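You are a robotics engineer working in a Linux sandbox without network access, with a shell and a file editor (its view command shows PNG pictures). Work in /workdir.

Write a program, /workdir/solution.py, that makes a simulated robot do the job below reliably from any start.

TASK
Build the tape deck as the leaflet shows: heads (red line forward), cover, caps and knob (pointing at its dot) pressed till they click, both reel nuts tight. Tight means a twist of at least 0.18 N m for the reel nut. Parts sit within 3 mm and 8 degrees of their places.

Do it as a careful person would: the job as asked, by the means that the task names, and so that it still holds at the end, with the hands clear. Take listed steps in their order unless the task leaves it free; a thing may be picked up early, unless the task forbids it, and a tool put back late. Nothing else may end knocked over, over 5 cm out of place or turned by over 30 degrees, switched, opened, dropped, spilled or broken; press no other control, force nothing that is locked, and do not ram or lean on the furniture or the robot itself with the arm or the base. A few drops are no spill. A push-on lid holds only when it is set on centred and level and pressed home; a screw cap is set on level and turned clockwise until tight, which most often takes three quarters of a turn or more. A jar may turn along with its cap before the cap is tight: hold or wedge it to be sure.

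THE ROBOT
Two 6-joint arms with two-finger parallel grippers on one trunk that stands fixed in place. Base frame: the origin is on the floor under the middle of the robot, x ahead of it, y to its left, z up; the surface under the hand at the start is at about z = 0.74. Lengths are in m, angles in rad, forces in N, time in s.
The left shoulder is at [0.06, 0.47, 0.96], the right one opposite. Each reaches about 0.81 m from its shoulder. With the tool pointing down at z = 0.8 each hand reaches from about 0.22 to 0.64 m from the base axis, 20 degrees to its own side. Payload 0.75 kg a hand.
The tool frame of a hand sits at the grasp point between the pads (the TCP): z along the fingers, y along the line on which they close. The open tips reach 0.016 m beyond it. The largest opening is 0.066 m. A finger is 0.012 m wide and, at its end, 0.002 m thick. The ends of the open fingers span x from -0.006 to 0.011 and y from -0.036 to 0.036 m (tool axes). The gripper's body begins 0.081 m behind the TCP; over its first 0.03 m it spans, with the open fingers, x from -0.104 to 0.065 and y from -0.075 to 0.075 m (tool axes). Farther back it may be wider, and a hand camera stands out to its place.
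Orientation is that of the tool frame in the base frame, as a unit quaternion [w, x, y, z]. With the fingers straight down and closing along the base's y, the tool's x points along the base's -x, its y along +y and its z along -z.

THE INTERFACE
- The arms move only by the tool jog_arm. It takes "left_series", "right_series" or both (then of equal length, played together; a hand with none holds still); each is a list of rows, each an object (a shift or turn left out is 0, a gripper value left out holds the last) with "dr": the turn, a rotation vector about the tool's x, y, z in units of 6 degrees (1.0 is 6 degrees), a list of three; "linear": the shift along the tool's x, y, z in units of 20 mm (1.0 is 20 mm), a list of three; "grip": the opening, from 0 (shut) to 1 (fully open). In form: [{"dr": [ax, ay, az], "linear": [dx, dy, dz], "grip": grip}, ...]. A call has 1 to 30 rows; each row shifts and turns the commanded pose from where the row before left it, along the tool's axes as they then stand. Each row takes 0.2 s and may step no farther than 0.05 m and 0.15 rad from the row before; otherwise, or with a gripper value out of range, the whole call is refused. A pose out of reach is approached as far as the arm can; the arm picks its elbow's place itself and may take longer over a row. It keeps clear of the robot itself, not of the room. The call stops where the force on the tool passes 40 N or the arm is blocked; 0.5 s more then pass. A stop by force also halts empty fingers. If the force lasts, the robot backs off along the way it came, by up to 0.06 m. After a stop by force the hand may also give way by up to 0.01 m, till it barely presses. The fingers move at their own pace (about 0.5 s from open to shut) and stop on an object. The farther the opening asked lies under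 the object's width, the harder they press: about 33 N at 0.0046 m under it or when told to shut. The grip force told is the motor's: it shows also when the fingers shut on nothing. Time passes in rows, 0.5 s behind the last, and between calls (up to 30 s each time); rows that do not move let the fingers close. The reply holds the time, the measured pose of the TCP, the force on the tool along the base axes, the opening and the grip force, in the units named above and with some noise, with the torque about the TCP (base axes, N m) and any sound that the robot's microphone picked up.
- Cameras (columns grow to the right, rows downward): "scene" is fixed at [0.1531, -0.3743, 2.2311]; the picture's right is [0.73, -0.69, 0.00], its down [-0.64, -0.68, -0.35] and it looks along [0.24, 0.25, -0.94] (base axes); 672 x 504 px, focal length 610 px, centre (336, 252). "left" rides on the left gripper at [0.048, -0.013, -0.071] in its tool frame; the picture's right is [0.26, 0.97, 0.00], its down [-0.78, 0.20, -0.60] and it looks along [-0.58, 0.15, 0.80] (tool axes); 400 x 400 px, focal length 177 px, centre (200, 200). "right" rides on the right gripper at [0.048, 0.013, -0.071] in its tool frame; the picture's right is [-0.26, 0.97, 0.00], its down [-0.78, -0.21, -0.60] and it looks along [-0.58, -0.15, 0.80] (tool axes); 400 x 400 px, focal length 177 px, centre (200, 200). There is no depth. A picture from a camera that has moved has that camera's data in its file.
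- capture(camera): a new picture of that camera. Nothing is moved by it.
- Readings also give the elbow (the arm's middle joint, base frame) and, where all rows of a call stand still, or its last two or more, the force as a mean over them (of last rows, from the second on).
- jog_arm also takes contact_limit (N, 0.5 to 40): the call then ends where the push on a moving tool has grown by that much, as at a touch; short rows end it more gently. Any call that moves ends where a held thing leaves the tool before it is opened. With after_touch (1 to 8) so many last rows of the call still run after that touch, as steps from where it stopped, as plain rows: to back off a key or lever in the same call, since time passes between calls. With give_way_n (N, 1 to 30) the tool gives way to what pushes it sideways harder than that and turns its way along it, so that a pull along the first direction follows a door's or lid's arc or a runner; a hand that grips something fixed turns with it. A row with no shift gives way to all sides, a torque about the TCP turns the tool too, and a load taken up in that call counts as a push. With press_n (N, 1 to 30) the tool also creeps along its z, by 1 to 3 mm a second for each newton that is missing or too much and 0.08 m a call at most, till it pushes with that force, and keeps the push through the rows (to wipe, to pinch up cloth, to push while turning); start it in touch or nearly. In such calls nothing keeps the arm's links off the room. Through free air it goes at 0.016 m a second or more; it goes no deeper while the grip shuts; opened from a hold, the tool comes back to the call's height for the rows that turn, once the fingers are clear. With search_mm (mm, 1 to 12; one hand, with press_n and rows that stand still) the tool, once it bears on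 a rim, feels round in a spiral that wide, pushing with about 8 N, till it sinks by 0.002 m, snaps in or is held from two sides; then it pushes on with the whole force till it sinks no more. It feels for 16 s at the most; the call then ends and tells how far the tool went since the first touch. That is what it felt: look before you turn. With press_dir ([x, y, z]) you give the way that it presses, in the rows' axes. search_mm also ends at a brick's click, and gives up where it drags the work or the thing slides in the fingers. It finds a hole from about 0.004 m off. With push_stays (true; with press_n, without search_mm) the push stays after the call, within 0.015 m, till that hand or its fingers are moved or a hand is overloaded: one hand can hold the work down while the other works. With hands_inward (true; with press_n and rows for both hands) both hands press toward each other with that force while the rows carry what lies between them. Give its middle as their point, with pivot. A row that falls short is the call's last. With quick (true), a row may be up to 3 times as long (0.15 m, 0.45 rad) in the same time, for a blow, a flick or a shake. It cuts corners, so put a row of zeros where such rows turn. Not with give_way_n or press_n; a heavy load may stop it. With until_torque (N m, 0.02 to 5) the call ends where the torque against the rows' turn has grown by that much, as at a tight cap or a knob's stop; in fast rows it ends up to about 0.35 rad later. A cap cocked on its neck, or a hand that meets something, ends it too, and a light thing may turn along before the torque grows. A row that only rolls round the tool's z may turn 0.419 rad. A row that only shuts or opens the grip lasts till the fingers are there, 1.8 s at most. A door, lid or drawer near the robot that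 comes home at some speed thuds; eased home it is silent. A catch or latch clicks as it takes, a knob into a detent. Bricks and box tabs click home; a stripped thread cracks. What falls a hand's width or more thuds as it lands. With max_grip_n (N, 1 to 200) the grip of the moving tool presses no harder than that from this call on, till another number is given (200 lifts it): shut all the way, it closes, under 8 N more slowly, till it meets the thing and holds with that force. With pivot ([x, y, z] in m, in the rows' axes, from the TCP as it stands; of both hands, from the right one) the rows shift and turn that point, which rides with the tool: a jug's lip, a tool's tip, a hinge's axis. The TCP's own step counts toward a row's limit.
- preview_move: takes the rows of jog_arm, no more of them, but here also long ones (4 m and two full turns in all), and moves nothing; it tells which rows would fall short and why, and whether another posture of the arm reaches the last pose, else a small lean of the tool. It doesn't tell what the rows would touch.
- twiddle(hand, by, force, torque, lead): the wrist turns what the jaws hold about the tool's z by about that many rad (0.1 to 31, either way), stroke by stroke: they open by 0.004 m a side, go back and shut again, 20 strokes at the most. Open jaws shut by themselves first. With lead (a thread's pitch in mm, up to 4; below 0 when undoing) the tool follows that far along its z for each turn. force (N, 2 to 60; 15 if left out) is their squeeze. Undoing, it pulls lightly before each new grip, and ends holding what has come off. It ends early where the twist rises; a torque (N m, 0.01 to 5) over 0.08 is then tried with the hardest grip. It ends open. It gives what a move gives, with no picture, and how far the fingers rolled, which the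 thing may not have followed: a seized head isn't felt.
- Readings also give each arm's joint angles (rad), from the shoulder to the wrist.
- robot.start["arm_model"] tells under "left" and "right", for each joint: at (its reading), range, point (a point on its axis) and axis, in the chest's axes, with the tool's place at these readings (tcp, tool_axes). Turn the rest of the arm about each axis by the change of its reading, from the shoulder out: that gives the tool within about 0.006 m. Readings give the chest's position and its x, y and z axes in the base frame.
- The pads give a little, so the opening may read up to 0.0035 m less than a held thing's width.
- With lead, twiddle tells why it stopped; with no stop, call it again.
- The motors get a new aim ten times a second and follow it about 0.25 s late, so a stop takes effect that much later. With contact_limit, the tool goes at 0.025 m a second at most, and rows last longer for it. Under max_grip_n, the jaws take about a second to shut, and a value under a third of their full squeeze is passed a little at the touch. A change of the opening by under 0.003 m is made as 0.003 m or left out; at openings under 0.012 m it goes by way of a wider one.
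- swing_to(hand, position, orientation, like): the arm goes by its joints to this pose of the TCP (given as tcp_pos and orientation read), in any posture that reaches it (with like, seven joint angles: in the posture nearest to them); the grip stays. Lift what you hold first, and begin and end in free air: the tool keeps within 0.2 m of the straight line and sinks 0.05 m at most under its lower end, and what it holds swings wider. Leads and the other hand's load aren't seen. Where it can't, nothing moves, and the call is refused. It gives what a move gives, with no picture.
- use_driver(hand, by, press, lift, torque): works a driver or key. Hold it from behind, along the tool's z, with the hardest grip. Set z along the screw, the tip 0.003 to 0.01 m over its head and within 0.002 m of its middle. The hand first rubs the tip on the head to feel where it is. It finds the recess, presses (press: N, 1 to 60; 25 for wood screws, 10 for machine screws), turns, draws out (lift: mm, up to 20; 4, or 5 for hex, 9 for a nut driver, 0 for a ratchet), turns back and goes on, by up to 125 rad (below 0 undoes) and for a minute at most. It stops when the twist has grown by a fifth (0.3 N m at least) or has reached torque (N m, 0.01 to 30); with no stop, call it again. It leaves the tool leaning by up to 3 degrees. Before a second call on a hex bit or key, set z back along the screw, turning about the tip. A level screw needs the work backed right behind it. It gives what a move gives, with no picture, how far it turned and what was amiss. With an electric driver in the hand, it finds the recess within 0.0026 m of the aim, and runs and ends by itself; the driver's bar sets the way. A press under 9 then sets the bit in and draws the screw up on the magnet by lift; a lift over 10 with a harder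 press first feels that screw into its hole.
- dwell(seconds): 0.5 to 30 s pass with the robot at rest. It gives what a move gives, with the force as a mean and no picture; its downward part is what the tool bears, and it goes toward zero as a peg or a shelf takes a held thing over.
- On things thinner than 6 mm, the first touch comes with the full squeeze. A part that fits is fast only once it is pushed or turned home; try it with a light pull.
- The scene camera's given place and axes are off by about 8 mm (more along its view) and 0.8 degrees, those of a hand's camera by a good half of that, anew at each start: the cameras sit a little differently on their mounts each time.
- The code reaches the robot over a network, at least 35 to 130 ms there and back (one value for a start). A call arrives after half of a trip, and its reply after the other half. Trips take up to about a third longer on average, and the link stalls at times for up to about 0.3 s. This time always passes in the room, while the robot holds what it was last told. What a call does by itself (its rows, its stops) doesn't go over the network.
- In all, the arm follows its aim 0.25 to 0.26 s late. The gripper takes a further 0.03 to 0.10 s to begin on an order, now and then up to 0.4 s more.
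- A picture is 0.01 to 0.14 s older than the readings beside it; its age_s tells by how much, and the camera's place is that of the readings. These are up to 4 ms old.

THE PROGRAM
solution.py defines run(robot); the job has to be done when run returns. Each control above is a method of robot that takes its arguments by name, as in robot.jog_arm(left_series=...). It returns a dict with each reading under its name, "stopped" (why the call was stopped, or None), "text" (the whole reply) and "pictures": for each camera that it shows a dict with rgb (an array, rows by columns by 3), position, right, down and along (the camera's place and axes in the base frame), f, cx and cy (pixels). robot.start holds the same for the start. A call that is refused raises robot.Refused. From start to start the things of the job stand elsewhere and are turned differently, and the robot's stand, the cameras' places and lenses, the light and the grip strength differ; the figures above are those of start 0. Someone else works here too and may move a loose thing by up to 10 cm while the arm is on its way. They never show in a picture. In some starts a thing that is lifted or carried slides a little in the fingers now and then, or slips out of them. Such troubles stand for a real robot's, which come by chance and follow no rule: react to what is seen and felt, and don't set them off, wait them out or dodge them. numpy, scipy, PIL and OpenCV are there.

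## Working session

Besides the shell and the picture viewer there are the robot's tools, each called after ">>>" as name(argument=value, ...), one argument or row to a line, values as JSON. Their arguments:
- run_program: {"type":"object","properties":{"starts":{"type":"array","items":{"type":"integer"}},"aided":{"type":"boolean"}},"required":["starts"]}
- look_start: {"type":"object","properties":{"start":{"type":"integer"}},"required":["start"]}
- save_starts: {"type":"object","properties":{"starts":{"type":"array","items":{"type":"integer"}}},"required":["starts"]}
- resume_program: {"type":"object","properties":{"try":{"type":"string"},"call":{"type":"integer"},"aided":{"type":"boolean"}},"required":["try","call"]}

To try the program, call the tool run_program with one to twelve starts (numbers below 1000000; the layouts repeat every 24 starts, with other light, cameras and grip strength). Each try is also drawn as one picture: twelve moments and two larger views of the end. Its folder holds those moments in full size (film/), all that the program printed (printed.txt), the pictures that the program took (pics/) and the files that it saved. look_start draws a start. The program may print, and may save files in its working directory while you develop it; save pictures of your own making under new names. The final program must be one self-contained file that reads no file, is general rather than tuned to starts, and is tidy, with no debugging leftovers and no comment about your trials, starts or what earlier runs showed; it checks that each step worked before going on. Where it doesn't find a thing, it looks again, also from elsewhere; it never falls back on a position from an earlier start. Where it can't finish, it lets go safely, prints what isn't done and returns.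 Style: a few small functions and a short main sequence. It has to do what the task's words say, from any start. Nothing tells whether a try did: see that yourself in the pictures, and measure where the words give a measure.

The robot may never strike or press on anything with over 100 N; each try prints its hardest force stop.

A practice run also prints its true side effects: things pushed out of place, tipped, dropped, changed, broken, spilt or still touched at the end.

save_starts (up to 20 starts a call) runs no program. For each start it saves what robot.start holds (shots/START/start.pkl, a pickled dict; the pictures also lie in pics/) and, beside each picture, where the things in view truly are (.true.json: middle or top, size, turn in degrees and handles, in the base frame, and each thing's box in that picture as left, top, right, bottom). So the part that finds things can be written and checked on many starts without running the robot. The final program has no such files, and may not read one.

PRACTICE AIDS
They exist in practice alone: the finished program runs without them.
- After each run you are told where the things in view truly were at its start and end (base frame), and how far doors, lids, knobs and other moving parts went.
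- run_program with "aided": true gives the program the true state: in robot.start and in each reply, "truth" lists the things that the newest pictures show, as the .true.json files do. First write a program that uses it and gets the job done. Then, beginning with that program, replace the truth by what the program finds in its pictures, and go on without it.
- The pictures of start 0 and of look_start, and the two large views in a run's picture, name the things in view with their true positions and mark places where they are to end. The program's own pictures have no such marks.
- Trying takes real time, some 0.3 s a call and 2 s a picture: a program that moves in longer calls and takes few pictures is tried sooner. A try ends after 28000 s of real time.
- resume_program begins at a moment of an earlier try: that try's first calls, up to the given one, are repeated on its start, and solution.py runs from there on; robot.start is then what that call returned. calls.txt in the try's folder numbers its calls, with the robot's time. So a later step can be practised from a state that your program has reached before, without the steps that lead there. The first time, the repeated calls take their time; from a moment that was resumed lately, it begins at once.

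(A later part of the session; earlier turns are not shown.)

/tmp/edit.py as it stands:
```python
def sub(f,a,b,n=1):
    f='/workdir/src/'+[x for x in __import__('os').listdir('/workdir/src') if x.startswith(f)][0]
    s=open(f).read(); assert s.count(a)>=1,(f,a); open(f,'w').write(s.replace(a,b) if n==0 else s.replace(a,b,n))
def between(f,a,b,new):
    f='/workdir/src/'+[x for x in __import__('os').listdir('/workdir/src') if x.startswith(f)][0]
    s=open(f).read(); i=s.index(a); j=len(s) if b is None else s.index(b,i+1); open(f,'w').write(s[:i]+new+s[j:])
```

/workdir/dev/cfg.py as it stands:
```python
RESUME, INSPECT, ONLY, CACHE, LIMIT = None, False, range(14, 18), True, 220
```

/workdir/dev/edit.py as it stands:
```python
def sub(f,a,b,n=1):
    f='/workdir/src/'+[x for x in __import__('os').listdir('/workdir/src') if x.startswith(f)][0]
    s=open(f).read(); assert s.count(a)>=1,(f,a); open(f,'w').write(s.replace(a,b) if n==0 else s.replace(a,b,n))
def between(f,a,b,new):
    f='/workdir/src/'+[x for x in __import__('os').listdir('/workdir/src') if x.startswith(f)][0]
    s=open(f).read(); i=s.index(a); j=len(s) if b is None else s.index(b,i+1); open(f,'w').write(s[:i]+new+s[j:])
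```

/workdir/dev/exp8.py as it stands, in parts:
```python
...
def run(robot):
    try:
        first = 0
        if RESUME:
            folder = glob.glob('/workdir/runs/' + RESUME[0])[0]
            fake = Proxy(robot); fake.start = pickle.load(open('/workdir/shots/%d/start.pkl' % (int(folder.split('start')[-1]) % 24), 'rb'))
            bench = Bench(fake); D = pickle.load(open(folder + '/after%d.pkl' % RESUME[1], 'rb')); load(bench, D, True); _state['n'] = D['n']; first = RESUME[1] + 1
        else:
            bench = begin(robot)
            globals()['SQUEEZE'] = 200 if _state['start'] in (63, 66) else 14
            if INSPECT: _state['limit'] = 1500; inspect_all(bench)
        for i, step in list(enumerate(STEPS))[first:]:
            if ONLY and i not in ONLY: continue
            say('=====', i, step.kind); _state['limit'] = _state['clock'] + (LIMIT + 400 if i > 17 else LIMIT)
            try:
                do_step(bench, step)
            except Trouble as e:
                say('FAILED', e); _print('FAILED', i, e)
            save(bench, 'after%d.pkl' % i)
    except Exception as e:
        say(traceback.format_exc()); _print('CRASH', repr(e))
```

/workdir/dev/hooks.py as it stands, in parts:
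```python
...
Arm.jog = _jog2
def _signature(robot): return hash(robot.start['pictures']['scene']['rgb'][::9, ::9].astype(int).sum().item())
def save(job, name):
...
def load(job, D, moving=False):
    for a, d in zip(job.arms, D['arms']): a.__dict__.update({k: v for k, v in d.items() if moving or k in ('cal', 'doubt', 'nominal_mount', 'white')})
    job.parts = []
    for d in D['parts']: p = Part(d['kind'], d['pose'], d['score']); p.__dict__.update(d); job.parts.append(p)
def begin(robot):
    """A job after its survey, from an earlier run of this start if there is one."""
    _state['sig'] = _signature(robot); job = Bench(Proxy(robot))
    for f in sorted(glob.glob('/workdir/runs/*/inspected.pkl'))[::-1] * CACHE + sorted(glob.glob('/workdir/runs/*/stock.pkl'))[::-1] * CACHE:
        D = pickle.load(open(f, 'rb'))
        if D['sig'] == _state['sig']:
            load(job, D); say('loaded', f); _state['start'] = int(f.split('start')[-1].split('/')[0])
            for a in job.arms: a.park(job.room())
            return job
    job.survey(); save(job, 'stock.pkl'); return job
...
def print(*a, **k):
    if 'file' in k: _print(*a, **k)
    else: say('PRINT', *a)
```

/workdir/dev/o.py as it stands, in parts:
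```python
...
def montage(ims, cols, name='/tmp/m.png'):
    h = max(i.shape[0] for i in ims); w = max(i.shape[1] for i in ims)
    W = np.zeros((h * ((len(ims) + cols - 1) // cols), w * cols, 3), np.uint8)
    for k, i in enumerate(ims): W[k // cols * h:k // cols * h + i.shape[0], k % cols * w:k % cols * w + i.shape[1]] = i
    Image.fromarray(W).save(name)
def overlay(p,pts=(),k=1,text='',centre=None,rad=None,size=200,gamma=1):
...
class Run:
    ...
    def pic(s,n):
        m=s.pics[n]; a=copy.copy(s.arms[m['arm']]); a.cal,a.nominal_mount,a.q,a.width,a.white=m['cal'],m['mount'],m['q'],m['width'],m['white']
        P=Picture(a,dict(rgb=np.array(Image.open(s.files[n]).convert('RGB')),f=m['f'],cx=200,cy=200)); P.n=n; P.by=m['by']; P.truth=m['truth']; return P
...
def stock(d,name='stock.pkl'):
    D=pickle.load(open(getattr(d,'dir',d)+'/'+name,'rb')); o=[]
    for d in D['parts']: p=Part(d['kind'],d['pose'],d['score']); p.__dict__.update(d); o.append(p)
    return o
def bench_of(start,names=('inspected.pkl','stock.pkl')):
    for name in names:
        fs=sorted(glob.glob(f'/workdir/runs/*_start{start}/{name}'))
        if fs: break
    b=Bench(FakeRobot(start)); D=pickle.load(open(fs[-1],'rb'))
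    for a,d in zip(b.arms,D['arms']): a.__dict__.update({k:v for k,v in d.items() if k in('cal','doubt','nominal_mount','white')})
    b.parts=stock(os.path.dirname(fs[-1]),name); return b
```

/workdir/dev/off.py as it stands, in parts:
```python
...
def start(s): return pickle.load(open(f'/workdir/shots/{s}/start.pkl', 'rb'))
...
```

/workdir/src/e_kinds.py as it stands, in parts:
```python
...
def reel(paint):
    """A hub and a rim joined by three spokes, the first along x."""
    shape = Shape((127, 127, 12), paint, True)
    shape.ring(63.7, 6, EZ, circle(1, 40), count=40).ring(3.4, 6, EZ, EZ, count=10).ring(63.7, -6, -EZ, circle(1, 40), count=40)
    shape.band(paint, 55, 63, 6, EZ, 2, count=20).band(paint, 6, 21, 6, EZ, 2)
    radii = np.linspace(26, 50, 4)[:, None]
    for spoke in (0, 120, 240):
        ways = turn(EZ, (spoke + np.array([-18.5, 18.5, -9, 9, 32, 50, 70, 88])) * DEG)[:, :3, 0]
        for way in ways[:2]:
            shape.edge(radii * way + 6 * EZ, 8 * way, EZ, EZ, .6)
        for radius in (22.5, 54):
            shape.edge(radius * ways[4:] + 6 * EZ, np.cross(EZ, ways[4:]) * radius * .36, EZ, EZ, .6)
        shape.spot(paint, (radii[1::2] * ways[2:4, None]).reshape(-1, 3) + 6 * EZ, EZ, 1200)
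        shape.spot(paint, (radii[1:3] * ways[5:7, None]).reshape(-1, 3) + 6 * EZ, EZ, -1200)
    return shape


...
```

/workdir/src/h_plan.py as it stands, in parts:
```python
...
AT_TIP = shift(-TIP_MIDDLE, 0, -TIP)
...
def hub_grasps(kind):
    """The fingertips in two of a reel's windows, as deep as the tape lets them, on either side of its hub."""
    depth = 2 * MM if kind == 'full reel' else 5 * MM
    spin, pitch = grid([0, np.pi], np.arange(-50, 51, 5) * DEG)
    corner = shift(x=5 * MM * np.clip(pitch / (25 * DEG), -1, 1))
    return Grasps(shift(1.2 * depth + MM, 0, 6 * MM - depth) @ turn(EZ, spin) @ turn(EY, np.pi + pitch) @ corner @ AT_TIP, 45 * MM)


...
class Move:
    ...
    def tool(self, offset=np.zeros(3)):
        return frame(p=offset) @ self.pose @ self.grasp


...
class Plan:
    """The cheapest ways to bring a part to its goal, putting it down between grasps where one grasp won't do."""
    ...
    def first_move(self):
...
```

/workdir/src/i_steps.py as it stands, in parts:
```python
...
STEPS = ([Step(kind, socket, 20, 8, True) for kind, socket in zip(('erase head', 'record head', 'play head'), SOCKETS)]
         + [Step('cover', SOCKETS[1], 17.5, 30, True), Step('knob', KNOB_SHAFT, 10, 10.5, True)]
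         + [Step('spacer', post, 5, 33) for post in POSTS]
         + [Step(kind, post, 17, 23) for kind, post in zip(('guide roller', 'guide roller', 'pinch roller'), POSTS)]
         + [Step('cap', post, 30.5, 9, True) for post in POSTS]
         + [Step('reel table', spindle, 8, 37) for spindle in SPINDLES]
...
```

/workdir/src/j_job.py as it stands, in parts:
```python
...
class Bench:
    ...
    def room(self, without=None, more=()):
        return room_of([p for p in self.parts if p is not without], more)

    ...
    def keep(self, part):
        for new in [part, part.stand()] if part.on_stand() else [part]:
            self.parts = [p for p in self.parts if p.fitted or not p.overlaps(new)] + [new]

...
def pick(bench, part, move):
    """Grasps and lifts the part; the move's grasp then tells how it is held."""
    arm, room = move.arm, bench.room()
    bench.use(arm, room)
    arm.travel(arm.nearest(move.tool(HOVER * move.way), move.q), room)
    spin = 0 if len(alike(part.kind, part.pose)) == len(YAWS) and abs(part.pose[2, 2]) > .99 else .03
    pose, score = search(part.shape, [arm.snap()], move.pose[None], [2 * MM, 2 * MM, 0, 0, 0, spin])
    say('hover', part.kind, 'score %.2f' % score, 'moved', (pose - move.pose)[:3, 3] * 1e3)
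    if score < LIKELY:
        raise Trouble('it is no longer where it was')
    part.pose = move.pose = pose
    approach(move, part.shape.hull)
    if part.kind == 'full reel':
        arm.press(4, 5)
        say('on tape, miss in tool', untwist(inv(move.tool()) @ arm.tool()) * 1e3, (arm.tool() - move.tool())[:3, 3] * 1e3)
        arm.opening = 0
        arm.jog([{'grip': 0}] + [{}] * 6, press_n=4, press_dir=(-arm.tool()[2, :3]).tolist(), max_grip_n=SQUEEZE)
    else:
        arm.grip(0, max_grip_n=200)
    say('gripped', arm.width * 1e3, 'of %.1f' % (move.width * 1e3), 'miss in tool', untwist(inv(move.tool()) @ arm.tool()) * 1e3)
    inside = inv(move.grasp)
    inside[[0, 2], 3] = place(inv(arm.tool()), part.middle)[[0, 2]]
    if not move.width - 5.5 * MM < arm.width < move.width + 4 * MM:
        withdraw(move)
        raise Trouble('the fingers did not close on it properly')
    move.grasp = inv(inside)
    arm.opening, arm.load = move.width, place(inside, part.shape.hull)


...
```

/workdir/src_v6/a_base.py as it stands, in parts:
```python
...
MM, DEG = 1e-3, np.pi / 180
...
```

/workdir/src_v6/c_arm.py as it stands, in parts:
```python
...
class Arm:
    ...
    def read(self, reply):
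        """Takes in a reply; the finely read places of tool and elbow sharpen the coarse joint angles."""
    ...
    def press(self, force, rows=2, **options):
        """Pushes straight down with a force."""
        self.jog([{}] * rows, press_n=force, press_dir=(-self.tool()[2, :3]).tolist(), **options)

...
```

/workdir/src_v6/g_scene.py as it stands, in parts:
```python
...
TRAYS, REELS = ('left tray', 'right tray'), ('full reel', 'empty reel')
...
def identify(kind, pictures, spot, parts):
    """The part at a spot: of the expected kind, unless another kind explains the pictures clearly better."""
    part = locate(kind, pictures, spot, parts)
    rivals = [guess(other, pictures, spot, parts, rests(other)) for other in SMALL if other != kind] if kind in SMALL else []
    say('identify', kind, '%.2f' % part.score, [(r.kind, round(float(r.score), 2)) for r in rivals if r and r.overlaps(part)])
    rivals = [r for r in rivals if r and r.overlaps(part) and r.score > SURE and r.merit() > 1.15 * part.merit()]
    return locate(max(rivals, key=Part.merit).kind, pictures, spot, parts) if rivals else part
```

```bash
cd /workdir && for s in 65 62 61 71; do echo == $s; sed -n '/===== 16/,$p' runs/023_start$s/dev.txt | grep -v "turned\|identify\|at grasp" | cut -c1-170 | head -34; done
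```

```text
== 65
 100   188 ===== 16 full reel
 107   202 inspected full reel [107.45 289.11 -32.5 ] -> full reel [107.08 289.59 -32.5 ] up [0. 0. 1.] score 1.27
 107   202 move left tool z [ 0.41  0.1  -0.91] x [0.88 0.22 0.42] way [0. 0. 1.] cost 0.5
 110   213 hover full reel score 1.24 moved [ 0.22 -0.65  0.  ]
 116   221 on tape, miss in tool [ 1.32  0.17  1.2  -1.47  7.06 -3.03] [ 1.7   0.23 -0.53]
 117   224 gripped 40.300000000000004 of 45.0 miss in tool [ 1.27  0.83  0.87 -5.42  3.9  -8.01]
 119   225 gauge 0.76 was 0.47 shift [ 1.43 -0.05  1.39] turn [ 0.   -1.21  0.  ]  w 40.3
 119   225 next True [58. 80. 22.] up [0. 0. 1.] tool z [ 0.21 -0.37 -0.91] cost 0.2
 122   234 gauge 0.58 was 0.35 shift [ 0.85 -0.05  1.45] turn [ 0.   -0.58  0.  ]  w 40.3
 128   243 lined up False [-0.35  0.28 26.9 ]
 129   249 searched False [-0.34  1.23  1.1 ] sank
 137   265 examined full reel [  0.49  -0.78   0.01   0.     0.   113.6 ] score 0.72
 137   265 ===== 17 empty reel
 145   280 inspected empty reel [ 103.26 -292.75  -32.5 ] -> empty reel [ 102.99 -292.68  -32.5 ] up [0. 0. 1.] score 1.42
 145   280 move right tool z [ 0.    0.09 -1.  ] x [0.05 1.   0.09] way [0. 0. 1.] cost 0.2
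 147   285 hover empty reel score 1.46 moved [0.78 0.35 0.  ]
 155   296 gripped 40.300000000000004 of 45.0 miss in tool [-1.11 -0.02  0.92  1.55  0.47  3.8 ]
 157   298 gauge 1.00 was 0.76 shift [-0.24 -0.13  0.72] turn [ 0.   -0.83  0.  ]  w 40.3
 157   298 next True [ 58. -80.  22.] up [0. 0. 1.] tool z [ 0.09 -0.   -1.  ] cost 0.1
 160   306 gauge 1.05 was 0.75 shift [-0.51 -0.07  1.  ] turn [0. 0. 0.]  w 40.3
 164   312 lined up True [-0.04 -0.51 26.03]
 165   331 searched False [ 0.72 -0.16  0.52] None
 172   341 examined empty reel [ 1.08  0.06 -0.03  0.    0.   58.65] score 1.31
== 62
  63   144 ===== 16 full reel
  70   161 inspected full reel [ 97.01 320.23 -32.5 ] -> full reel [ 96.88 320.11 -32.5 ] up [0. 0. 1.] score 1.32
  70   161 move left tool z [ 0.01 -0.09 -1.  ] x [ 0.06 -0.99  0.09] way [0. 0. 1.] cost 0.2
  73   169 hover full reel score 1.40 moved [-0.25  0.47  0.  ]
  78   176 on tape, miss in tool [ 0.41  0.19 -0.49  0.58  4.79 -6.6 ] [-0.16 -0.38  0.53]
  79   179 gripped 40.300000000000004 of 45.0 miss in tool [ 0.55  0.08 -0.72  0.51  6.43 -7.19]
  81   180 gauge 0.12 was -0.10 shift [-2.07 -0.   -0.11] turn [  0.   -17.13   0.  ] SLID w 18.2
  81   180 next True [58. 80. 22.] up [0. 0. 1.] tool z [-0.13 -0.35 -0.93] cost 0.2
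  82   183 PRINT The full reel: the part has slipped out of the fingers.
  82   183 TROUBLE the part has slipped out of the fingers
  89   196 inspected full reel [56.14 79.11  6.  ] -> full reel [71.04 59.51  6.  ] up [0. 0. 1.] score -0.02
  95   207 seek full reel 3
 104   226 seek full reel 4
 145   302 seek full reel 18 [ 92 319 -32] 0.96
 152   319 inspected full reel [ 92.39 319.94 -32.5 ] -> full reel [ 92.69 319.9  -32.5 ] up [0. 0. 1.] score 1.33
 158   329 inspected full reel [ 92.69 319.9  -32.5 ] -> full reel [ 92.68 319.77 -32.5 ] up [0. 0. 1.] score 1.34
 158   329 move left tool z [ 0.19  0.17 -0.97] x [0.72 0.65 0.26] way [0. 0. 1.] cost 0.8
 160   331 hover full reel score 1.32 moved [-0.1  -0.24  0.  ]
 165   338 on tape, miss in tool [-0.15  0.44  0.43 -0.44  1.39  2.79] [ 0.27 -0.36 -0.45]
 166   341 gripped 40.599999999999994 of 45.0 miss in tool [ 0.31  1.53  0.21 -2.27  1.86  1.15]
 168   342 gauge 0.86 was 0.40 shift [ 2.15 -0.03  1.28] turn [ 0.   -0.57  0.  ]  w 40.6
 168   342 next True [58. 80. 22.] up [0. 0. 1.] tool z [-0.09 -0.24 -0.97] cost 0.1
 170   348 gauge 0.65 was 0.25 shift [ 1.89 -0.02  1.42] turn [ 0.   -0.51  0.  ]  w 40.6
 176   358 lined up False [ 0.13 -0.08 25.94]
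 177   375 searched False [ 1.8   2.09 12.82] sank
 177   375 Traceback (most recent call last):
  File "solution.py", line 1765, in run
    do_step(bench, step)
    ~~~~~~~^^^^^^^^^^^^^
  File "solution.py", line 1672, in do_step
    part = bring(bench, step, attempt)
  File "solution.py", line 1642, in bring
    if carry(bench, part, step, whim):
       ~~~~~^^^^^^^^^^^^^^^^^^^^^^^^^
== 61
  63   122 ===== 16 full reel
  71   137 inspected full reel [181.29 288.4  -32.5 ] -> full reel [181.64 288.21 -32.5 ] up [0. 0. 1.] score 1.34
  71   137 move left tool z [ 0.47 -0.6  -0.64] x [ 0.4  -0.51  0.77] way [0. 0. 1.] cost 2.0
  73   140 hover full reel score 1.03 moved [-0.1  -0.48  0.  ]
  79   148 on tape, miss in tool [ 1.14 -0.96  2.88  2.3  12.66 -4.82] [ 2.59 -1.68 -0.97]
  80   150 gripped 22.599999999999998 of 45.0 miss in tool [ 6.02  3.88  4.67 -4.44 16.89 13.58]
  82   153 PRINT The full reel: the fingers did not close on it properly.
  82   153 TROUBLE the fingers did not close on it properly
  89   161 inspected full reel [181.54 287.74 -32.5 ] -> full reel [181.9 290.2 -32.5] up [0. 0. 1.] score 1.30
  89   161 move left tool z [ 0.47 -0.61 -0.64] x [ 0.39 -0.51  0.77] way [0. 0. 1.] cost 2.9
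  91   164 hover full reel score 1.04 moved [-0.2   0.11  0.  ]
  98   174 on tape, miss in tool [ 1.36 -0.85  2.98  5.82 11.89 -4.94] [ 2.64 -1.93 -0.87]
  99   176 gripped 23.2 of 45.0 miss in tool [ 6.61  5.52  5.35 -1.84 17.17  6.52]
 101   178 PRINT The full reel: the fingers did not close on it properly.
 101   178 TROUBLE the fingers did not close on it properly
 108   187 inspected full reel [181.69 290.31 -32.5 ] -> full reel [182.18 291.24 -32.5 ] up [0. 0. 1.] score 1.34
 108   187 move left tool z [ 0.76  0.1  -0.64] x [0.64 0.09 0.77] way [0. 0. 1.] cost 3.9
 111   197 hover full reel score 1.14 moved [-0.27 -0.19  0.  ]
 117   205 on tape, miss in tool [ 0.54  1.49  1.5  -3.11 12.85  2.1 ] [ 1.68 -1.27 -0.55]
 118   208 gripped 40.300000000000004 of 45.0 miss in tool [ 0.88  1.43  2.34 -4.36 15.89  0.79]
 120   210 gauge 0.63 was 0.43 shift [ 0.23 -0.    1.97] turn [ 0.   -0.01  0.  ]  w 40.3
 120   210 next True [58. 80. 22.] up [0. 0. 1.] tool z [ 0.59 -0.49 -0.64] cost 1.0
 121   212 PRINT The full reel: the part has slipped out of the fingers.
 121   212 TROUBLE the part has slipped out of the fingers
 129   230 inspected full reel [ 97.73 129.23   6.  ] -> full reel [ 97.3  109.07   0.21] up [ 0.11 -0.48  0.87] score 0.02
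 135   238 seek full reel 3
 143   250 seek full reel 4
 185   325 seek full reel 18
 191   344 Traceback (most recent call last):
  File "solution.py", line 1765, in run
    do_step(bench, step)
    ~~~~~~~^^^^^^^^^^^^^
  File "solution.py", line 1672, in do_step
    part = bring(bench, step, attempt)
== 71
  70   137 ===== 16 full reel
  78   153 inspected full reel [105.4 289.  -32.5] -> full reel [104.97 289.01 -32.5 ] up [0. 0. 1.] score 1.31
  78   153 move left tool z [ 0.67  0.24 -0.71] x [0.67 0.24 0.71] way [0. 0. 1.] cost 1.4
  81   162 hover full reel score 1.17 moved [ 0.48 -0.49  0.  ]
  89   174 on tape, miss in tool [ 1.81  2.31  1.91 -0.39  5.   -0.72] [ 3.24 -1.33 -0.06]
  90   177 gripped 40.5 of 45.0 miss in tool [ 3.09  2.69  3.14 -2.9  16.51 -9.4 ]
  92   178 gauge 0.66 was 0.27 shift [ 1.08 -0.01  2.86] turn [0.   0.05 0.  ]  w 40.5
  92   178 next True [58. 80. 22.] up [0. 0. 1.] tool z [ 0.61 -0.35 -0.71] cost 0.7
  93   180 PRINT The full reel: the part has slipped out of the fingers.
  93   180 TROUBLE the part has slipped out of the fingers
 100   190 inspected full reel [ 75.7  128.52   6.  ] -> full reel [ 68.6  116.21   6.  ] up [0. 0. 1.] score -0.02
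 106   198 seek full reel 3
 115   216 seek full reel 4
 158   306 seek full reel 18
 180   360 Traceback (most recent call last):
  File "solution.py", line 1765, in run
    do_step(bench, step)
    ~~~~~~~^^^^^^^^^^^^^
  File "solution.py", line 1672, in do_step
    part = bring(bench, step, attempt)
  File "solution.py", line 1640, in bring
    part = bench.find(step.kind, step.goal[:3, 3])
  File "solution.py", line 1415, in find
    self.seek(kind, suspect and suspect.middle)
    ~~~~~~~~~^^^^^^^^^^^^^^^^^^^^^^^^^^^^^^^^^^
  File "solution.py", line 1401, in seek
    suspects = Overview(self.look(views, self.room()), known, True).sightings(kind, all_ways(kind))
                        ~~~~~~~~~^^^^^^^^^^^^^^^^^^^^
  File "solution.py", line 1339, in look
    looker.travel(looker.aim_camera(target, distance, room, direction), room)
    ~~~~~~~~~~~~~^^^^^^^^^^^^^^^^^^^^^^^^^^^^^^^^^^^^^^^^^^^^^^^^^^^^^^^^^^^^
  File "solution.py", line 365, in travel
    self.follow(self.route(goal, room))
    ~~~~~~~~~~~^^^^^^^^^^^^^^^^^^^^^^^^
```

```bash
cd /workdir && awk '$1>=116 && $1<=129' runs/023_start65/jog.txt | cut -c1-260; awk '$1>=155 && $1<=157' runs/023_start65/jog.txt | cut -c1-260; awk '$1>=78 && $1<=82' runs/023_start62/jog.txt | cut -c1-260;  awk '$1>=177 && $1<=178' runs/023_start62/jog.txt | cut -c1-460; awk '$1>=89 && $1<=93' runs/023_start71/jog.txt | cut -c1-260; export OMP_NUM_THREADS=1 && cat > /tmp/a.py <<'E'
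exec(open('/workdir/dev/o.py').read())
ims=[]
for s,ns in ((65,(119,122,157)),(62,(81,168,170)),(61,(120,)),(71,(92,))):
    R=Run(23,s)
    for n in ns:
        if n not in R.pics: n=min(R.pics,key=lambda k:abs(k-n))
        p=R.pic(n); ims.append(np.ascontiguousarray(overlay(p,k=1.6,text=f'{s} {n}',gamma=.6)[150:490,140:500]))
montage(ims,4)
E
python3 /tmp/a.py
```

```text
116 220.6 l press 5 {'press_n': 4}  q [-532  753 1369  479  759 2077] tip [110.18 289.44 -26.85] w 54.8 F [-3.0, 0.9, 5.1] T [0.05, 0.01, -0.01] G 0.3 | left joints allow a turn about the tool's z of: [0.873, -5.061]
117 223.5 l pick 7 {'press_n': 4, 'max_grip_n': 14}  q [-532  753 1368  471  758 2079] tip [110.12 288.7  -26.6 ] w 40.3 F [-0.2, -0.9, 4.9] T [-0.09, -0.09, 0.08] G 11.6 | left joints allow a turn about the tool's z of: [0.873, -5.061]
118 224.9 l follow 4   q [-532  670 1348  422  879 2147] tip [104.97 292.52  18.65] w 40.3 F [0.3, -0.3, -2.5] T [0.02, 0.02, 0.02] G 13.0 | left joints allow a turn about the tool's z of: [0.873, -5.236]
121 234.1 l follow 40   q [ -705   835   805  -133  1112 -2740] tip [60.05 79.08 87.88] w 40.3 F [-4.1, 3.5, -1.6] T [0.08, 0.0, -0.07] G 13.2 | left joints allow a turn about the tool's z of: [5.76, -0.175]
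123 235.3 l follow 3   q [ -707   862   859  -144  1025 -2740] tip [61.15 76.05 57.21] w 40.3 F [0.3, 0.3, 0.1] T [0.08, 0.03, 0.0] G 13.3 | left joints allow a turn about the tool's z of: [5.76, -0.175]
124 236.9 l settle 5   q [ -707   861   875  -155  1018 -2727] tip [57.81 75.96 52.58] w 40.3 F [-1.6, 1.0, -0.8] T [-0.02, -0.04, 0.02] G 12.8 | left joints allow a turn about the tool's z of: [5.76, -0.175]
125 238.4 l settle 5   q [ -708   861   879  -147  1018 -2742] tip [57.59 77.11 50.91] w 40.3 F [1.0, -0.9, -1.1] T [0.04, 0.04, -0.01] G 13.0 | left joints allow a turn about the tool's z of: [5.76, -0.175]
126 240.0 l settle 5   q [ -707   858   872  -142  1020 -2730] tip [60.04 77.25 55.73] w 40.3 F [-0.3, -0.4, -1.5] T [0.02, 0.0, 0.04] G 12.6 | left joints allow a turn about the tool's z of: [5.76, -0.349]
127 241.5 l settle 5   q [ -707   858   874  -145  1026 -2737] tip [58.44 77.85 54.34] w 40.3 F [0.0, 0.4, -0.9] T [0.08, 0.04, -0.02] G 13.5 | left joints allow a turn about the tool's z of: [5.76, -0.175]
128 243.1 l settle 5   q [ -703   859   873  -156  1025 -2730] tip [59.04 77.95 54.79] w 40.3 F [-1.1, 1.0, 0.3] T [0.02, -0.01, 0.0] G 12.5 | left joints allow a turn about the tool's z of: [5.76, -0.349]
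129 249.0 l press 2 {'press_n': 4, 'search_mm': 4} stopped in row 2 (left hand): it sank and bears again, or is held from two sides; the commanded pose is now the measured one q [ -700   862   962  -178   912 -2705] tip [58.98 79.02 29.05] w 40.3 F [1.6, 0.0, 
155 296.2 r grip 1 {'max_grip_n': 200}  q [ 197  801 1215   73 1107 1686] tip [ 103.42 -299.35  -32.42] w 40.3 F [-0.2, 0.4, 2.9] T [0.12, -0.05, -0.01] G 33.0 | right joints allow a turn about the tool's z of: [1.396, -4.712]
156 297.6 r follow 4   q [ 196  735 1166   68 1245 1686] tip [ 100.02 -300.46   16.13] w 40.3 F [0.0, 0.4, -1.2] T [0.0, -0.03, 0.03] G 32.9 | right joints allow a turn about the tool's z of: [1.222, -4.712]
78 176.0 l press 5 {'press_n': 4}  q [ -269   632  1522   -93   953 -1849] tip [ 96.34 322.53 -27.86] w 54.9 F [0.6, -0.5, 5.3] T [-0.08, 0.13, 0.04] G 0.0 | left joints allow a turn about the tool's z of: [4.887, -1.222]
79 179.0 l pick 7 {'press_n': 4, 'max_grip_n': 14}  q [ -269   631  1522   -95   953 -1848] tip [ 96.46 322.4  -27.62] w 40.3 F [-0.8, -0.2, 5.0] T [-0.05, -0.08, 0.03] G 12.5 | left joints allow a turn about the tool's z of: [4.887, -1.222]
80 180.5 l follow 4  stopped in row 3 (left hand): the held thing left the tool; the commanded pose is now the measured one q [ -267   568  1495   -84  1063 -1852] tip [ 93.09 324.67   9.41] w 18.2 F [0.0, -0.7, -1.8] T [0.01, 0.0, -0.04] G 0.0 | left joints a
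177 375.1 l press 2 {'press_n': 4, 'search_mm': 4} stopped in row 2 (left hand): it sank and bears again, or is held from two sides; the commanded pose is now the measured one q [ -641   832   929  -263  1318 -1798] tip [59.92 82.23 39.48] w 40.3 F [-1.1, 0.3, 0.6] T [-0.05, 0.0, 0.04] G 11.3 | left joints allow a turn about the tool's z of: [4.712, -1.222] / the left tool went since the first touch: [0.0, 0.0037, -0.0092] / stopped in row 2 (left hand): i
89 173.6 l press 5 {'press_n': 4}  q [-649  946 1140  922  817 1442] tip [108.86 287.24 -24.96] w 54.8 F [-5.0, 2.4, 4.7] T [0.04, 0.01, 0.0] G 0.0 | left joints allow a turn about the tool's z of: [1.571, -4.363]
90 176.7 l pick 7 {'press_n': 4, 'max_grip_n': 14}  q [-648  950 1140  941  813 1419] tip [110.76 287.48 -24.78] w 40.5 F [-3.9, 1.2, 4.9] T [0.04, 0.05, 0.02] G 11.6 | left joints allow a turn about the tool's z of: [1.571, -4.363]
91 178.0 l follow 4   q [-648  863 1147  864  864 1520] tip [107.99 288.55  17.42] w 40.5 F [4.0, -2.9, -2.9] T [0.02, 0.02, 0.01] G 11.6 | left joints allow a turn about the tool's z of: [1.396, -4.538]
```

View /tmp/m.png

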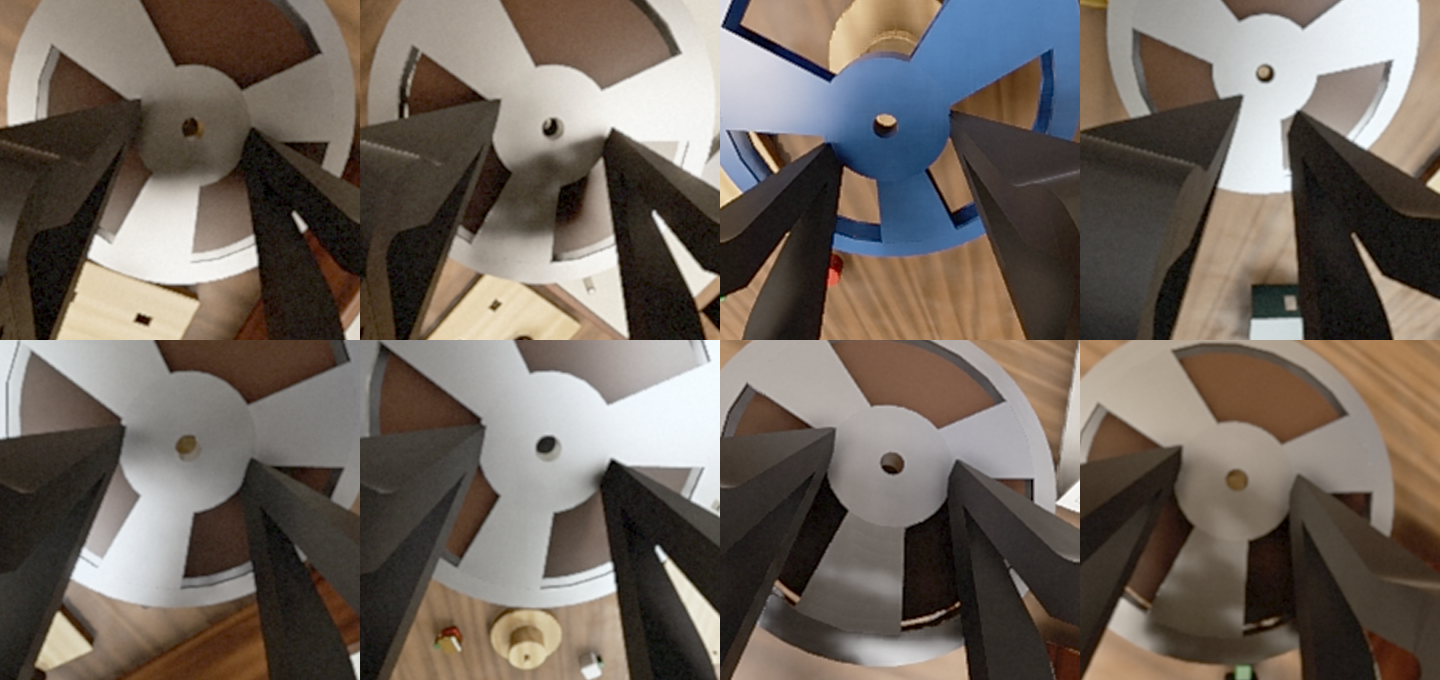

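```bash
cd /workdir && python3 - <<'E'
import pickle,glob
s=open('dev/hooks.py').read()
s=s.replace("def _signature(robot): return hash(robot.start['pictures']['scene']['rgb'][::9, ::9].astype(int).sum().item())","def _signature(robot): return tuple(round(float(robot.start['pictures'][k]['f']), 3) for k in ('left', 'right', 'scene'))")
open('dev/hooks.py','w').write(s)
import json,os
for f in glob.glob('runs/*/stock.pkl')+glob.glob('runs/*/inspected.pkl'):
    d=os.path.dirname(f); js=sorted(glob.glob(d+'/pics/*.json'))
    if f.startswith('runs/022_start63'): print(js[:4], open(js[0]).read()[:600] if js else os.listdir(d+'/pics')[:5])
E
ls runs/022_start63/pics | head -5; ls runs/023_start63/pics | head -5;  head -3 runs/022_start63/calls.txt; python3 -c "
import pickle
for r in ('022','023'):
    f=open('/workdir/runs/%s_start63/meta.pkl'%r,'rb'); m=pickle.load(f); print(m['f'],m['mount'][:3,3],m['arm'])
print(pickle.load(open('/workdir/shots/3/start.pkl','rb'))['pictures']['left']['f'])"
```

```text
['runs/022_start63/pics/000_left.json', 'runs/022_start63/pics/000_right.json', 'runs/022_start63/pics/000_scene.json', 'runs/022_start63/pics/004_right.json'] {"position": [0.3085, 0.3228, 1.1819], "right": [-0.2535, 0.9672, 0.0127], "down": [0.7873, 0.1987, 0.5838], "along": [0.5621, 0.158, -0.8118], "f": 176.6, "cx": 200.0, "cy": 200.0, "age_s": 0.095}
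['runs/022_start63/pics/000_left.json', 'runs/022_start63/pics/000_right.json', 'runs/022_start63/pics/000_scene.json', 'runs/022_start63/pics/004_right.json'] {"position": [0.3085, 0.3228, 1.1819], "right": [-0.2535, 0.9672, 0.0127], "down": [0.7873, 0.1987, 0.5838], "along": [0.5621, 0.158, -0.8118], "f": 176.6, "cx": 200.0, "cy": 200.0, "age_s": 0.095}
000_left.json
000_left.png
000_right.json
000_right.png
000_scene.json
000_left.json
000_left.png
000_right.json
000_right.png
000_scene.json
1 2.2 s jog_arm
2 5.6 s jog_arm
3 5.7 s capture
176.6 [ 0.0487956   0.01137275 -0.0712816 ] right
176.6 [ 0.0487956   0.01137275 -0.0712816 ] right
176.6
```

```bash
cd /workdir && python3 - <<'E'
s=open('dev/hooks.py').read()
i=s.index('def _signature'); j=s.index('\n',i)
s=s[:i]+"def _signature(rgb): return cv2.resize(np.float32(rgb), (32, 24), interpolation=cv2.INTER_AREA)"+s[j:]
s=s.replace("_state['sig'] = _signature(robot); job","sig = _signature(robot.start['pictures']['scene']['rgb']); job")
s=s.replace("""        D = pickle.load(open(f, 'rb'))
        if D['sig'] == _state['sig']:
""","""        g = os.path.dirname(f) + '/pics/000_scene.png'
        if os.path.exists(g) and abs(_signature(cv2.imread(g)[..., ::-1]) - sig).mean() < .7:
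            D = pickle.load(open(f, 'rb'))
""")
open('dev/hooks.py','w').write(s)
s=open('dev/exp8.py').read()
s=s.replace("200 if _state['start'] in (63, 66) else 14","200")
open('dev/exp8.py','w').write(s)
import cv2,numpy as np
S=lambda f:cv2.resize(np.float32(cv2.imread('runs/'+f+'/pics/000_scene.png')),(32,24),interpolation=cv2.INTER_AREA)
for a,b in (('022_start63','023_start63'),('022_start66','023_start66'),('022_start66','023_start63'),('020_start48','021_start48')): print(abs(S(a)-S(b)).mean())
E
cat > /tmp/e.py <<'E'
exec(open('/workdir/dev/edit.py').read())
sub('h_plan','np.arange(-50, 51, 5) * DEG)\n    corner','np.arange(-60, 61, 5) * DEG)\n    corner')
sub('h_plan','@ corner @ AT_TIP, 45 * MM)','@ corner @ AT_TIP, 42 * MM)')
sub('e_kinds','(22.5, 54)','(22, 54)')
sub('j_job','arm.press(4, 5)','arm.press(6, 5)')
sub('j_job','press_n=4, press_dir=(-arm','press_n=6, press_dir=(-arm')
E
python3 /tmp/e.py; echo "RESUME, INSPECT, ONLY, CACHE, LIMIT = None, False, (14, 16), True, 130" > dev/cfg.py && ./build.sh dev/hooks.py dev/cfg.py dev/exp8.py
export OMP_NUM_THREADS=1; cat > /tmp/a.py <<'E'
exec(open('/workdir/dev/o.py').read())
for s in (67,68):
    R=Run(22,s); b=bench_of(s)
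    for kind in REELS[:1]:
        m=[m for m in R.meta if m.get('inspected')==kind][0]
        ps=[R.pic(n) for n in m['views']]; t=time.time()
        old=[p for p in b.parts if p.kind==kind][0]; b.parts.remove(old)
        part=identify(kind,ps,old.middle,b.parts); b.keep(part)
        step=[x for x in STEPS if x.kind==kind][0]; print(part.middle-b.arms[0].cal[:3])
        try:
            mv=Plan(b.arms,part,step,b.room(part)).first_move(); print(s,kind,part.middle*1e3,(part.middle-old.middle)*1e3,mv.arm.name,mv.tool()[:3,2],'%.1f'%mv.cost,'%.1fs'%(time.time()-t))
        except Trouble as e: print(s,kind,part.middle*1e3,e)
E
python3 /tmp/a.py
```

```text
0.0016702554
0.00023030739
60.44517
0.0010313996
1771 solution.py
identify full reel 1.26 []
[ 0.575 -0.416 -0.178]
67 full reel [163.809 303.313 -32.5  ] no way to grasp the full reel
identify full reel 1.16 []
[ 0.63  -0.381 -0.179]
68 full reel [159.551 292.812 -32.5  ] no way to grasp the full reel
```

>>> run_program(
  starts=[61,62,63,70,71],
)

```text
start 61: the program ran to its end; ended at 168 s after 89 calls; force stops 0; side effects: none; picture: runs/024_start61/film.png
truly, at the start (base frame, m): reel table middle [0.637, 0.329, 0.748], turned 136.0 degrees; full reel middle [0.607, 0.088, 0.782], turned -142.0 degrees; reel table middle [0.347, -0.717, 0.748], turned 77.0 degrees; empty reel middle [0.523, -0.506, 0.782], turned -63.0 degrees; roller spacer middle [0.46, 0.077, 0.745], turned 109.0 degrees; guide roller middle [0.424, -0.57, 0.747], turned -175.0 degrees; roller spacer middle [0.482, 0.183, 0.745], turned 85.0 degrees; roller spacer middle [0.248, 0.006, 0.745], turned -64.0 degrees; pinch roller middle [0.321, -0.588, 0.759], turned 127.0 degrees; reel nut middle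 [0.268, -0.569, 0.749], turned -4.0 degrees; reel nut middle [0.378, -0.605, 0.761], turned -90.0 degrees; roller cap middle [0.234, -0.364, 0.746], turned 75.0 degrees; roller cap middle [0.246, -0.441, 0.746], turned -9.0 degrees; roller cap middle [0.225, -0.551, 0.746], turned -55.0 degrees; erase head middle [0.379, 0.063, 0.758], turned -87.0 degrees; record head middle [0.372, 0.183, 0.758], turned -87.0 degrees
truly, at the end (base frame, m): reel table middle [0.483, -0.12, 0.823], turned 141.0 degrees; full reel middle [0.483, -0.12, 0.837], turned 167.0 degrees; reel table middle [0.347, -0.717, 0.748], turned 77.0 degrees; empty reel middle [0.523, -0.506, 0.782], turned -63.0 degrees; roller spacer middle [0.46, 0.077, 0.745], turned 109.0 degrees; guide roller middle [0.424, -0.57, 0.747], turned -175.0 degrees; roller spacer middle [0.482, 0.183, 0.745], turned 85.0 degrees; roller spacer middle [0.248, 0.006, 0.745], turned -64.0 degrees; pinch roller middle [0.321, -0.588, 0.759], turned 127.0 degrees; reel nut middle [0.268, -0.569, 0.749], turned -4.0 degrees; reel nut middle [0.378, -0.605, 0.761], turned -90.0 degrees; roller cap middle [0.234, -0.364, 0.746], turned 75.0 degrees; roller cap middle [0.246, -0.441, 0.746], turned -9.0 degrees; roller cap middle [0.225, -0.551, 0.746], turned -55.0 degrees; erase head middle [0.379, 0.063, 0.758], turned -87.0 degrees; record head middle [0.372, 0.183, 0.758], turned -87.0 degrees

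start 62: the program ran to its end; ended at 135 s after 69 calls; force stops 0; side effects: none; picture: runs/024_start62/film.png
truly, at the start (base frame, m): reel table middle [0.688, 0.336, 0.748], turned 55.0 degrees; full reel middle [0.523, 0.32, 0.782], turned -116.0 degrees; reel table middle [0.475, -0.472, 0.748], turned 90.0 degrees; empty reel middle [0.548, -0.288, 0.782], turned -69.0 degrees; roller spacer middle [0.615, 0.23, 0.745], turned 149.0 degrees; guide roller middle [0.609, -0.144, 0.747], turned 6.0 degrees; roller spacer middle [0.62, 0.109, 0.745], turned -125.0 degrees; guide roller middle [0.461, -0.367, 0.747], turned -30.0 degrees; roller spacer middle [0.377, 0.286, 0.747], turned 83.0 degrees; pinch roller middle [0.417, -0.478, 0.747], turned -6.0 degrees; reel nut middle [0.379, -0.431, 0.754], turned 30.0 degrees; roller cap middle [0.229, -0.133, 0.746], turned 155.0 degrees; roller cap middle [0.236, -0.293, 0.746], turned -66.0 degrees; roller cap middle [0.23, -0.357, 0.746], turned -14.0 degrees; erase head middle [0.432, 0.237, 0.75], turned 89.0 degrees; record head middle [0.605, 0.313, 0.75], turned 11.0 degrees
truly, at the end (base frame, m): full reel middle [0.483, 0.08, 0.837], turned -105.0 degrees; reel table middle [0.475, -0.472, 0.748], turned 90.0 degrees; empty reel middle [0.548, -0.288, 0.782], turned -69.0 degrees; roller spacer middle [0.615, 0.23, 0.745], turned 149.0 degrees; guide roller middle [0.609, -0.144, 0.747], turned 6.0 degrees; roller spacer middle [0.62, 0.109, 0.745], turned -125.0 degrees; guide roller middle [0.461, -0.367, 0.747], turned -30.0 degrees; roller spacer middle [0.377, 0.286, 0.747], turned 83.0 degrees; pinch roller middle [0.417, -0.478, 0.747], turned -6.0 degrees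; reel nut middle [0.261, -0.446, 0.749], turned -118.0 degrees; reel nut middle [0.379, -0.431, 0.754], turned 30.0 degrees; roller cap middle [0.229, -0.133, 0.746], turned 155.0 degrees; roller cap middle [0.236, -0.293, 0.746], turned -66.0 degrees; roller cap middle [0.23, -0.357, 0.746], turned -14.0 degrees; erase head middle [0.432, 0.237, 0.75], turned 89.0 degrees; record head middle [0.605, 0.313, 0.75], turned 11.0 degrees

start 63: the program ran to its end; ended at 127 s after 69 calls; force stops 0; side effects: none; picture: runs/024_start63/film.png
truly, at the start (base frame, m): reel table middle [0.719, 0.316, 0.748], turned -162.0 degrees; full reel middle [0.596, 0.222, 0.782], turned -84.0 degrees; reel table middle [0.552, -0.431, 0.748], turned -173.0 degrees; empty reel middle [0.601, -0.345, 0.782], turned -63.0 degrees; roller spacer middle [0.632, 0.35, 0.745], turned 36.0 degrees; guide roller middle [0.275, -0.256, 0.747], turned 132.0 degrees; roller spacer middle [0.273, 0.142, 0.745], turned -20.0 degrees; guide roller middle [0.547, -0.513, 0.747], turned -132.0 degrees; roller spacer middle [0.498, 0.274, 0.745], turned 160.0 degrees; pinch roller middle [0.347, -0.338, 0.747], turned -178.0 degrees; reel nut middle [0.293, -0.497, 0.749], turned -177.0 degrees; reel nut middle [0.391, -0.517, 0.749], turned 142.0 degrees; roller cap middle [0.3, -0.306, 0.746], turned 130.0 degrees; roller cap middle [0.312, -0.386, 0.746], turned -100.0 degrees; roller cap middle [0.31, -0.426, 0.746], turned -67.0 degrees; erase head middle [0.501, 0.161, 0.75], turned 71.0 degrees
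truly, at the end (base frame, m): full reel middle [0.533, 0.03, 0.837], turned -87.0 degrees; reel table middle [0.552, -0.431, 0.748], turned -173.0 degrees; empty reel middle [0.601, -0.345, 0.782], turned -63.0 degrees; roller spacer middle [0.632, 0.35, 0.745], turned 36.0 degrees; guide roller middle [0.275, -0.256, 0.747], turned 132.0 degrees; roller spacer middle [0.273, 0.142, 0.745], turned -20.0 degrees; guide roller middle [0.547, -0.513, 0.747], turned -132.0 degrees; roller spacer middle [0.498, 0.274, 0.745], turned 160.0 degrees; pinch roller middle [0.347, -0.338, 0.747], turned -178.0 degrees; reel nut middle [0.293, -0.497, 0.749], turned -177.0 degrees; reel nut middle [0.391, -0.517, 0.749], turned 142.0 degrees; roller cap middle [0.3, -0.306, 0.746], turned 130.0 degrees; roller cap middle [0.312, -0.386, 0.746], turned -100.0 degrees; roller cap middle [0.31, -0.426, 0.746], turned -67.0 degrees; erase head middle [0.501, 0.161, 0.75], turned 71.0 degrees; record head middle [0.48, 0.406, 0.75], turned -179.0 degrees

start 70: the program ran to its end; ended at 195 s after 119 calls; force stops 0; side effects: none; picture: runs/024_start70/film.png
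truly, at the start (base frame, m): reel table middle [0.597, 0.355, 0.748], turned -109.0 degrees; full reel middle [0.695, 0.227, 0.782], turned -101.0 degrees; reel table middle [0.684, -0.503, 0.748], turned -78.0 degrees; empty reel middle [0.663, -0.327, 0.782], turned -69.0 degrees; roller spacer middle [0.375, -0.048, 0.745], turned 33.0 degrees; guide roller middle [0.373, -0.179, 0.747], turned -128.0 degrees; roller spacer middle [0.483, 0.244, 0.757], turned 73.0 degrees; guide roller middle [0.634, -0.409, 0.747], turned 116.0 degrees; roller spacer middle [0.419, 0.309, 0.757], turned 162.0 degrees; pinch roller middle [0.413, -0.37, 0.747], turned -106.0 degrees; reel nut middle [0.443, -0.514, 0.749], turned -95.0 degrees; reel nut middle [0.55, -0.509, 0.761], turned 177.0 degrees; roller cap middle [0.378, -0.268, 0.746], turned 173.0 degrees; roller cap middle [0.491, -0.372, 0.758], turned -63.0 degrees; roller cap middle [0.508, -0.433, 0.758], turned -91.0 degrees; erase head middle [0.458, 0.212, 0.758], turned -92.0 degrees
truly, at the end (base frame, m): reel table middle [0.633, 0.03, 0.823], turned -98.0 degrees; full reel middle [0.68, 0.231, 0.782], turned -123.0 degrees; reel table middle [0.684, -0.503, 0.748], turned -78.0 degrees; empty reel middle [0.663, -0.327, 0.782], turned -69.0 degrees; roller spacer middle [0.375, -0.048, 0.745], turned 33.0 degrees; guide roller middle [0.373, -0.179, 0.747], turned -128.0 degrees; roller spacer middle [0.483, 0.244, 0.757], turned 73.0 degrees; guide roller middle [0.634, -0.409, 0.747], turned 116.0 degrees; roller spacer middle [0.419, 0.309, 0.757], turned 162.0 degrees; pinch roller middle [0.413, -0.37, 0.747], turned -106.0 degrees; reel nut middle [0.443, -0.514, 0.749], turned -95.0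 degrees; reel nut middle [0.55, -0.509, 0.761], turned 177.0 degrees; roller cap middle [0.378, -0.268, 0.746], turned 173.0 degrees; roller cap middle [0.491, -0.372, 0.758], turned -63.0 degrees; roller cap middle [0.508, -0.433, 0.758], turned -91.0 degrees; erase head middle [0.458, 0.212, 0.758], turned -92.0 degrees
CRASH TimeoutError('dev time limit')

start 71: the program ran to its end; ended at 185 s after 87 calls; force stops 0; side effects: none; picture: runs/024_start71/film.png
truly, at the start (base frame, m): reel table middle [0.725, 0.359, 0.748], turned 104.0 degrees; full reel middle [0.63, 0.19, 0.782], turned -130.0 degrees; reel table middle [0.575, -0.504, 0.748], turned 83.0 degrees; empty reel middle [0.615, -0.385, 0.782], turned -65.0 degrees; roller spacer middle [0.357, -0.041, 0.745], turned 140.0 degrees; guide roller middle [0.522, -0.372, 0.753], turned 76.0 degrees; roller spacer middle [0.564, 0.325, 0.745], turned -31.0 degrees; roller spacer middle [0.336, -0.147, 0.745], turned 66.0 degrees; pinch roller middle [0.342, -0.471, 0.747], turned 90.0 degrees; reel nut middle [0.422, -0.536, 0.754], turned -2.0 degrees; reel nut middle [0.495, -0.566, 0.749], turned 145.0 degrees; roller cap middle [0.353, -0.295, 0.746], turned 47.0 degrees; roller cap middle [0.366, -0.414, 0.746], turned 173.0 degrees; roller cap middle [0.465, -0.469, 0.758], turned 108.0 degrees; erase head middle [0.544, 0.124, 0.75], turned 28.0 degrees; record head middle [0.56, 0.272, 0.75], turned -69.0 degrees
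truly, at the end (base frame, m): reel table middle [0.583, -0.02, 0.823], turned 77.0 degrees; full reel middle [0.583, -0.02, 0.837], turned 177.0 degrees; reel table middle [0.575, -0.504, 0.748], turned 83.0 degrees; empty reel middle [0.615, -0.385, 0.782], turned -65.0 degrees; roller spacer middle [0.357, -0.041, 0.745], turned 140.0 degrees; guide roller middle [0.522, -0.372, 0.753], turned 76.0 degrees; roller spacer middle [0.564, 0.325, 0.745], turned -31.0 degrees; roller spacer middle [0.336, -0.147, 0.745], turned 66.0 degrees; pinch roller middle [0.342, -0.471, 0.747], turned 90.0 degrees; reel nut middle [0.422, -0.536, 0.754], turned -2.0 degrees; reel nut middle [0.495, -0.566, 0.749], turned 145.0 degrees; roller cap middle [0.353, -0.295, 0.746], turned 47.0 degrees; roller cap middle [0.366, -0.414, 0.746], turned 173.0 degrees; roller cap middle [0.465, -0.469, 0.758], turned 108.0 degrees; erase head middle [0.544, 0.124, 0.75], turned 28.0 degrees; record head middle [0.56, 0.272, 0.75], turned -69.0 degrees
```

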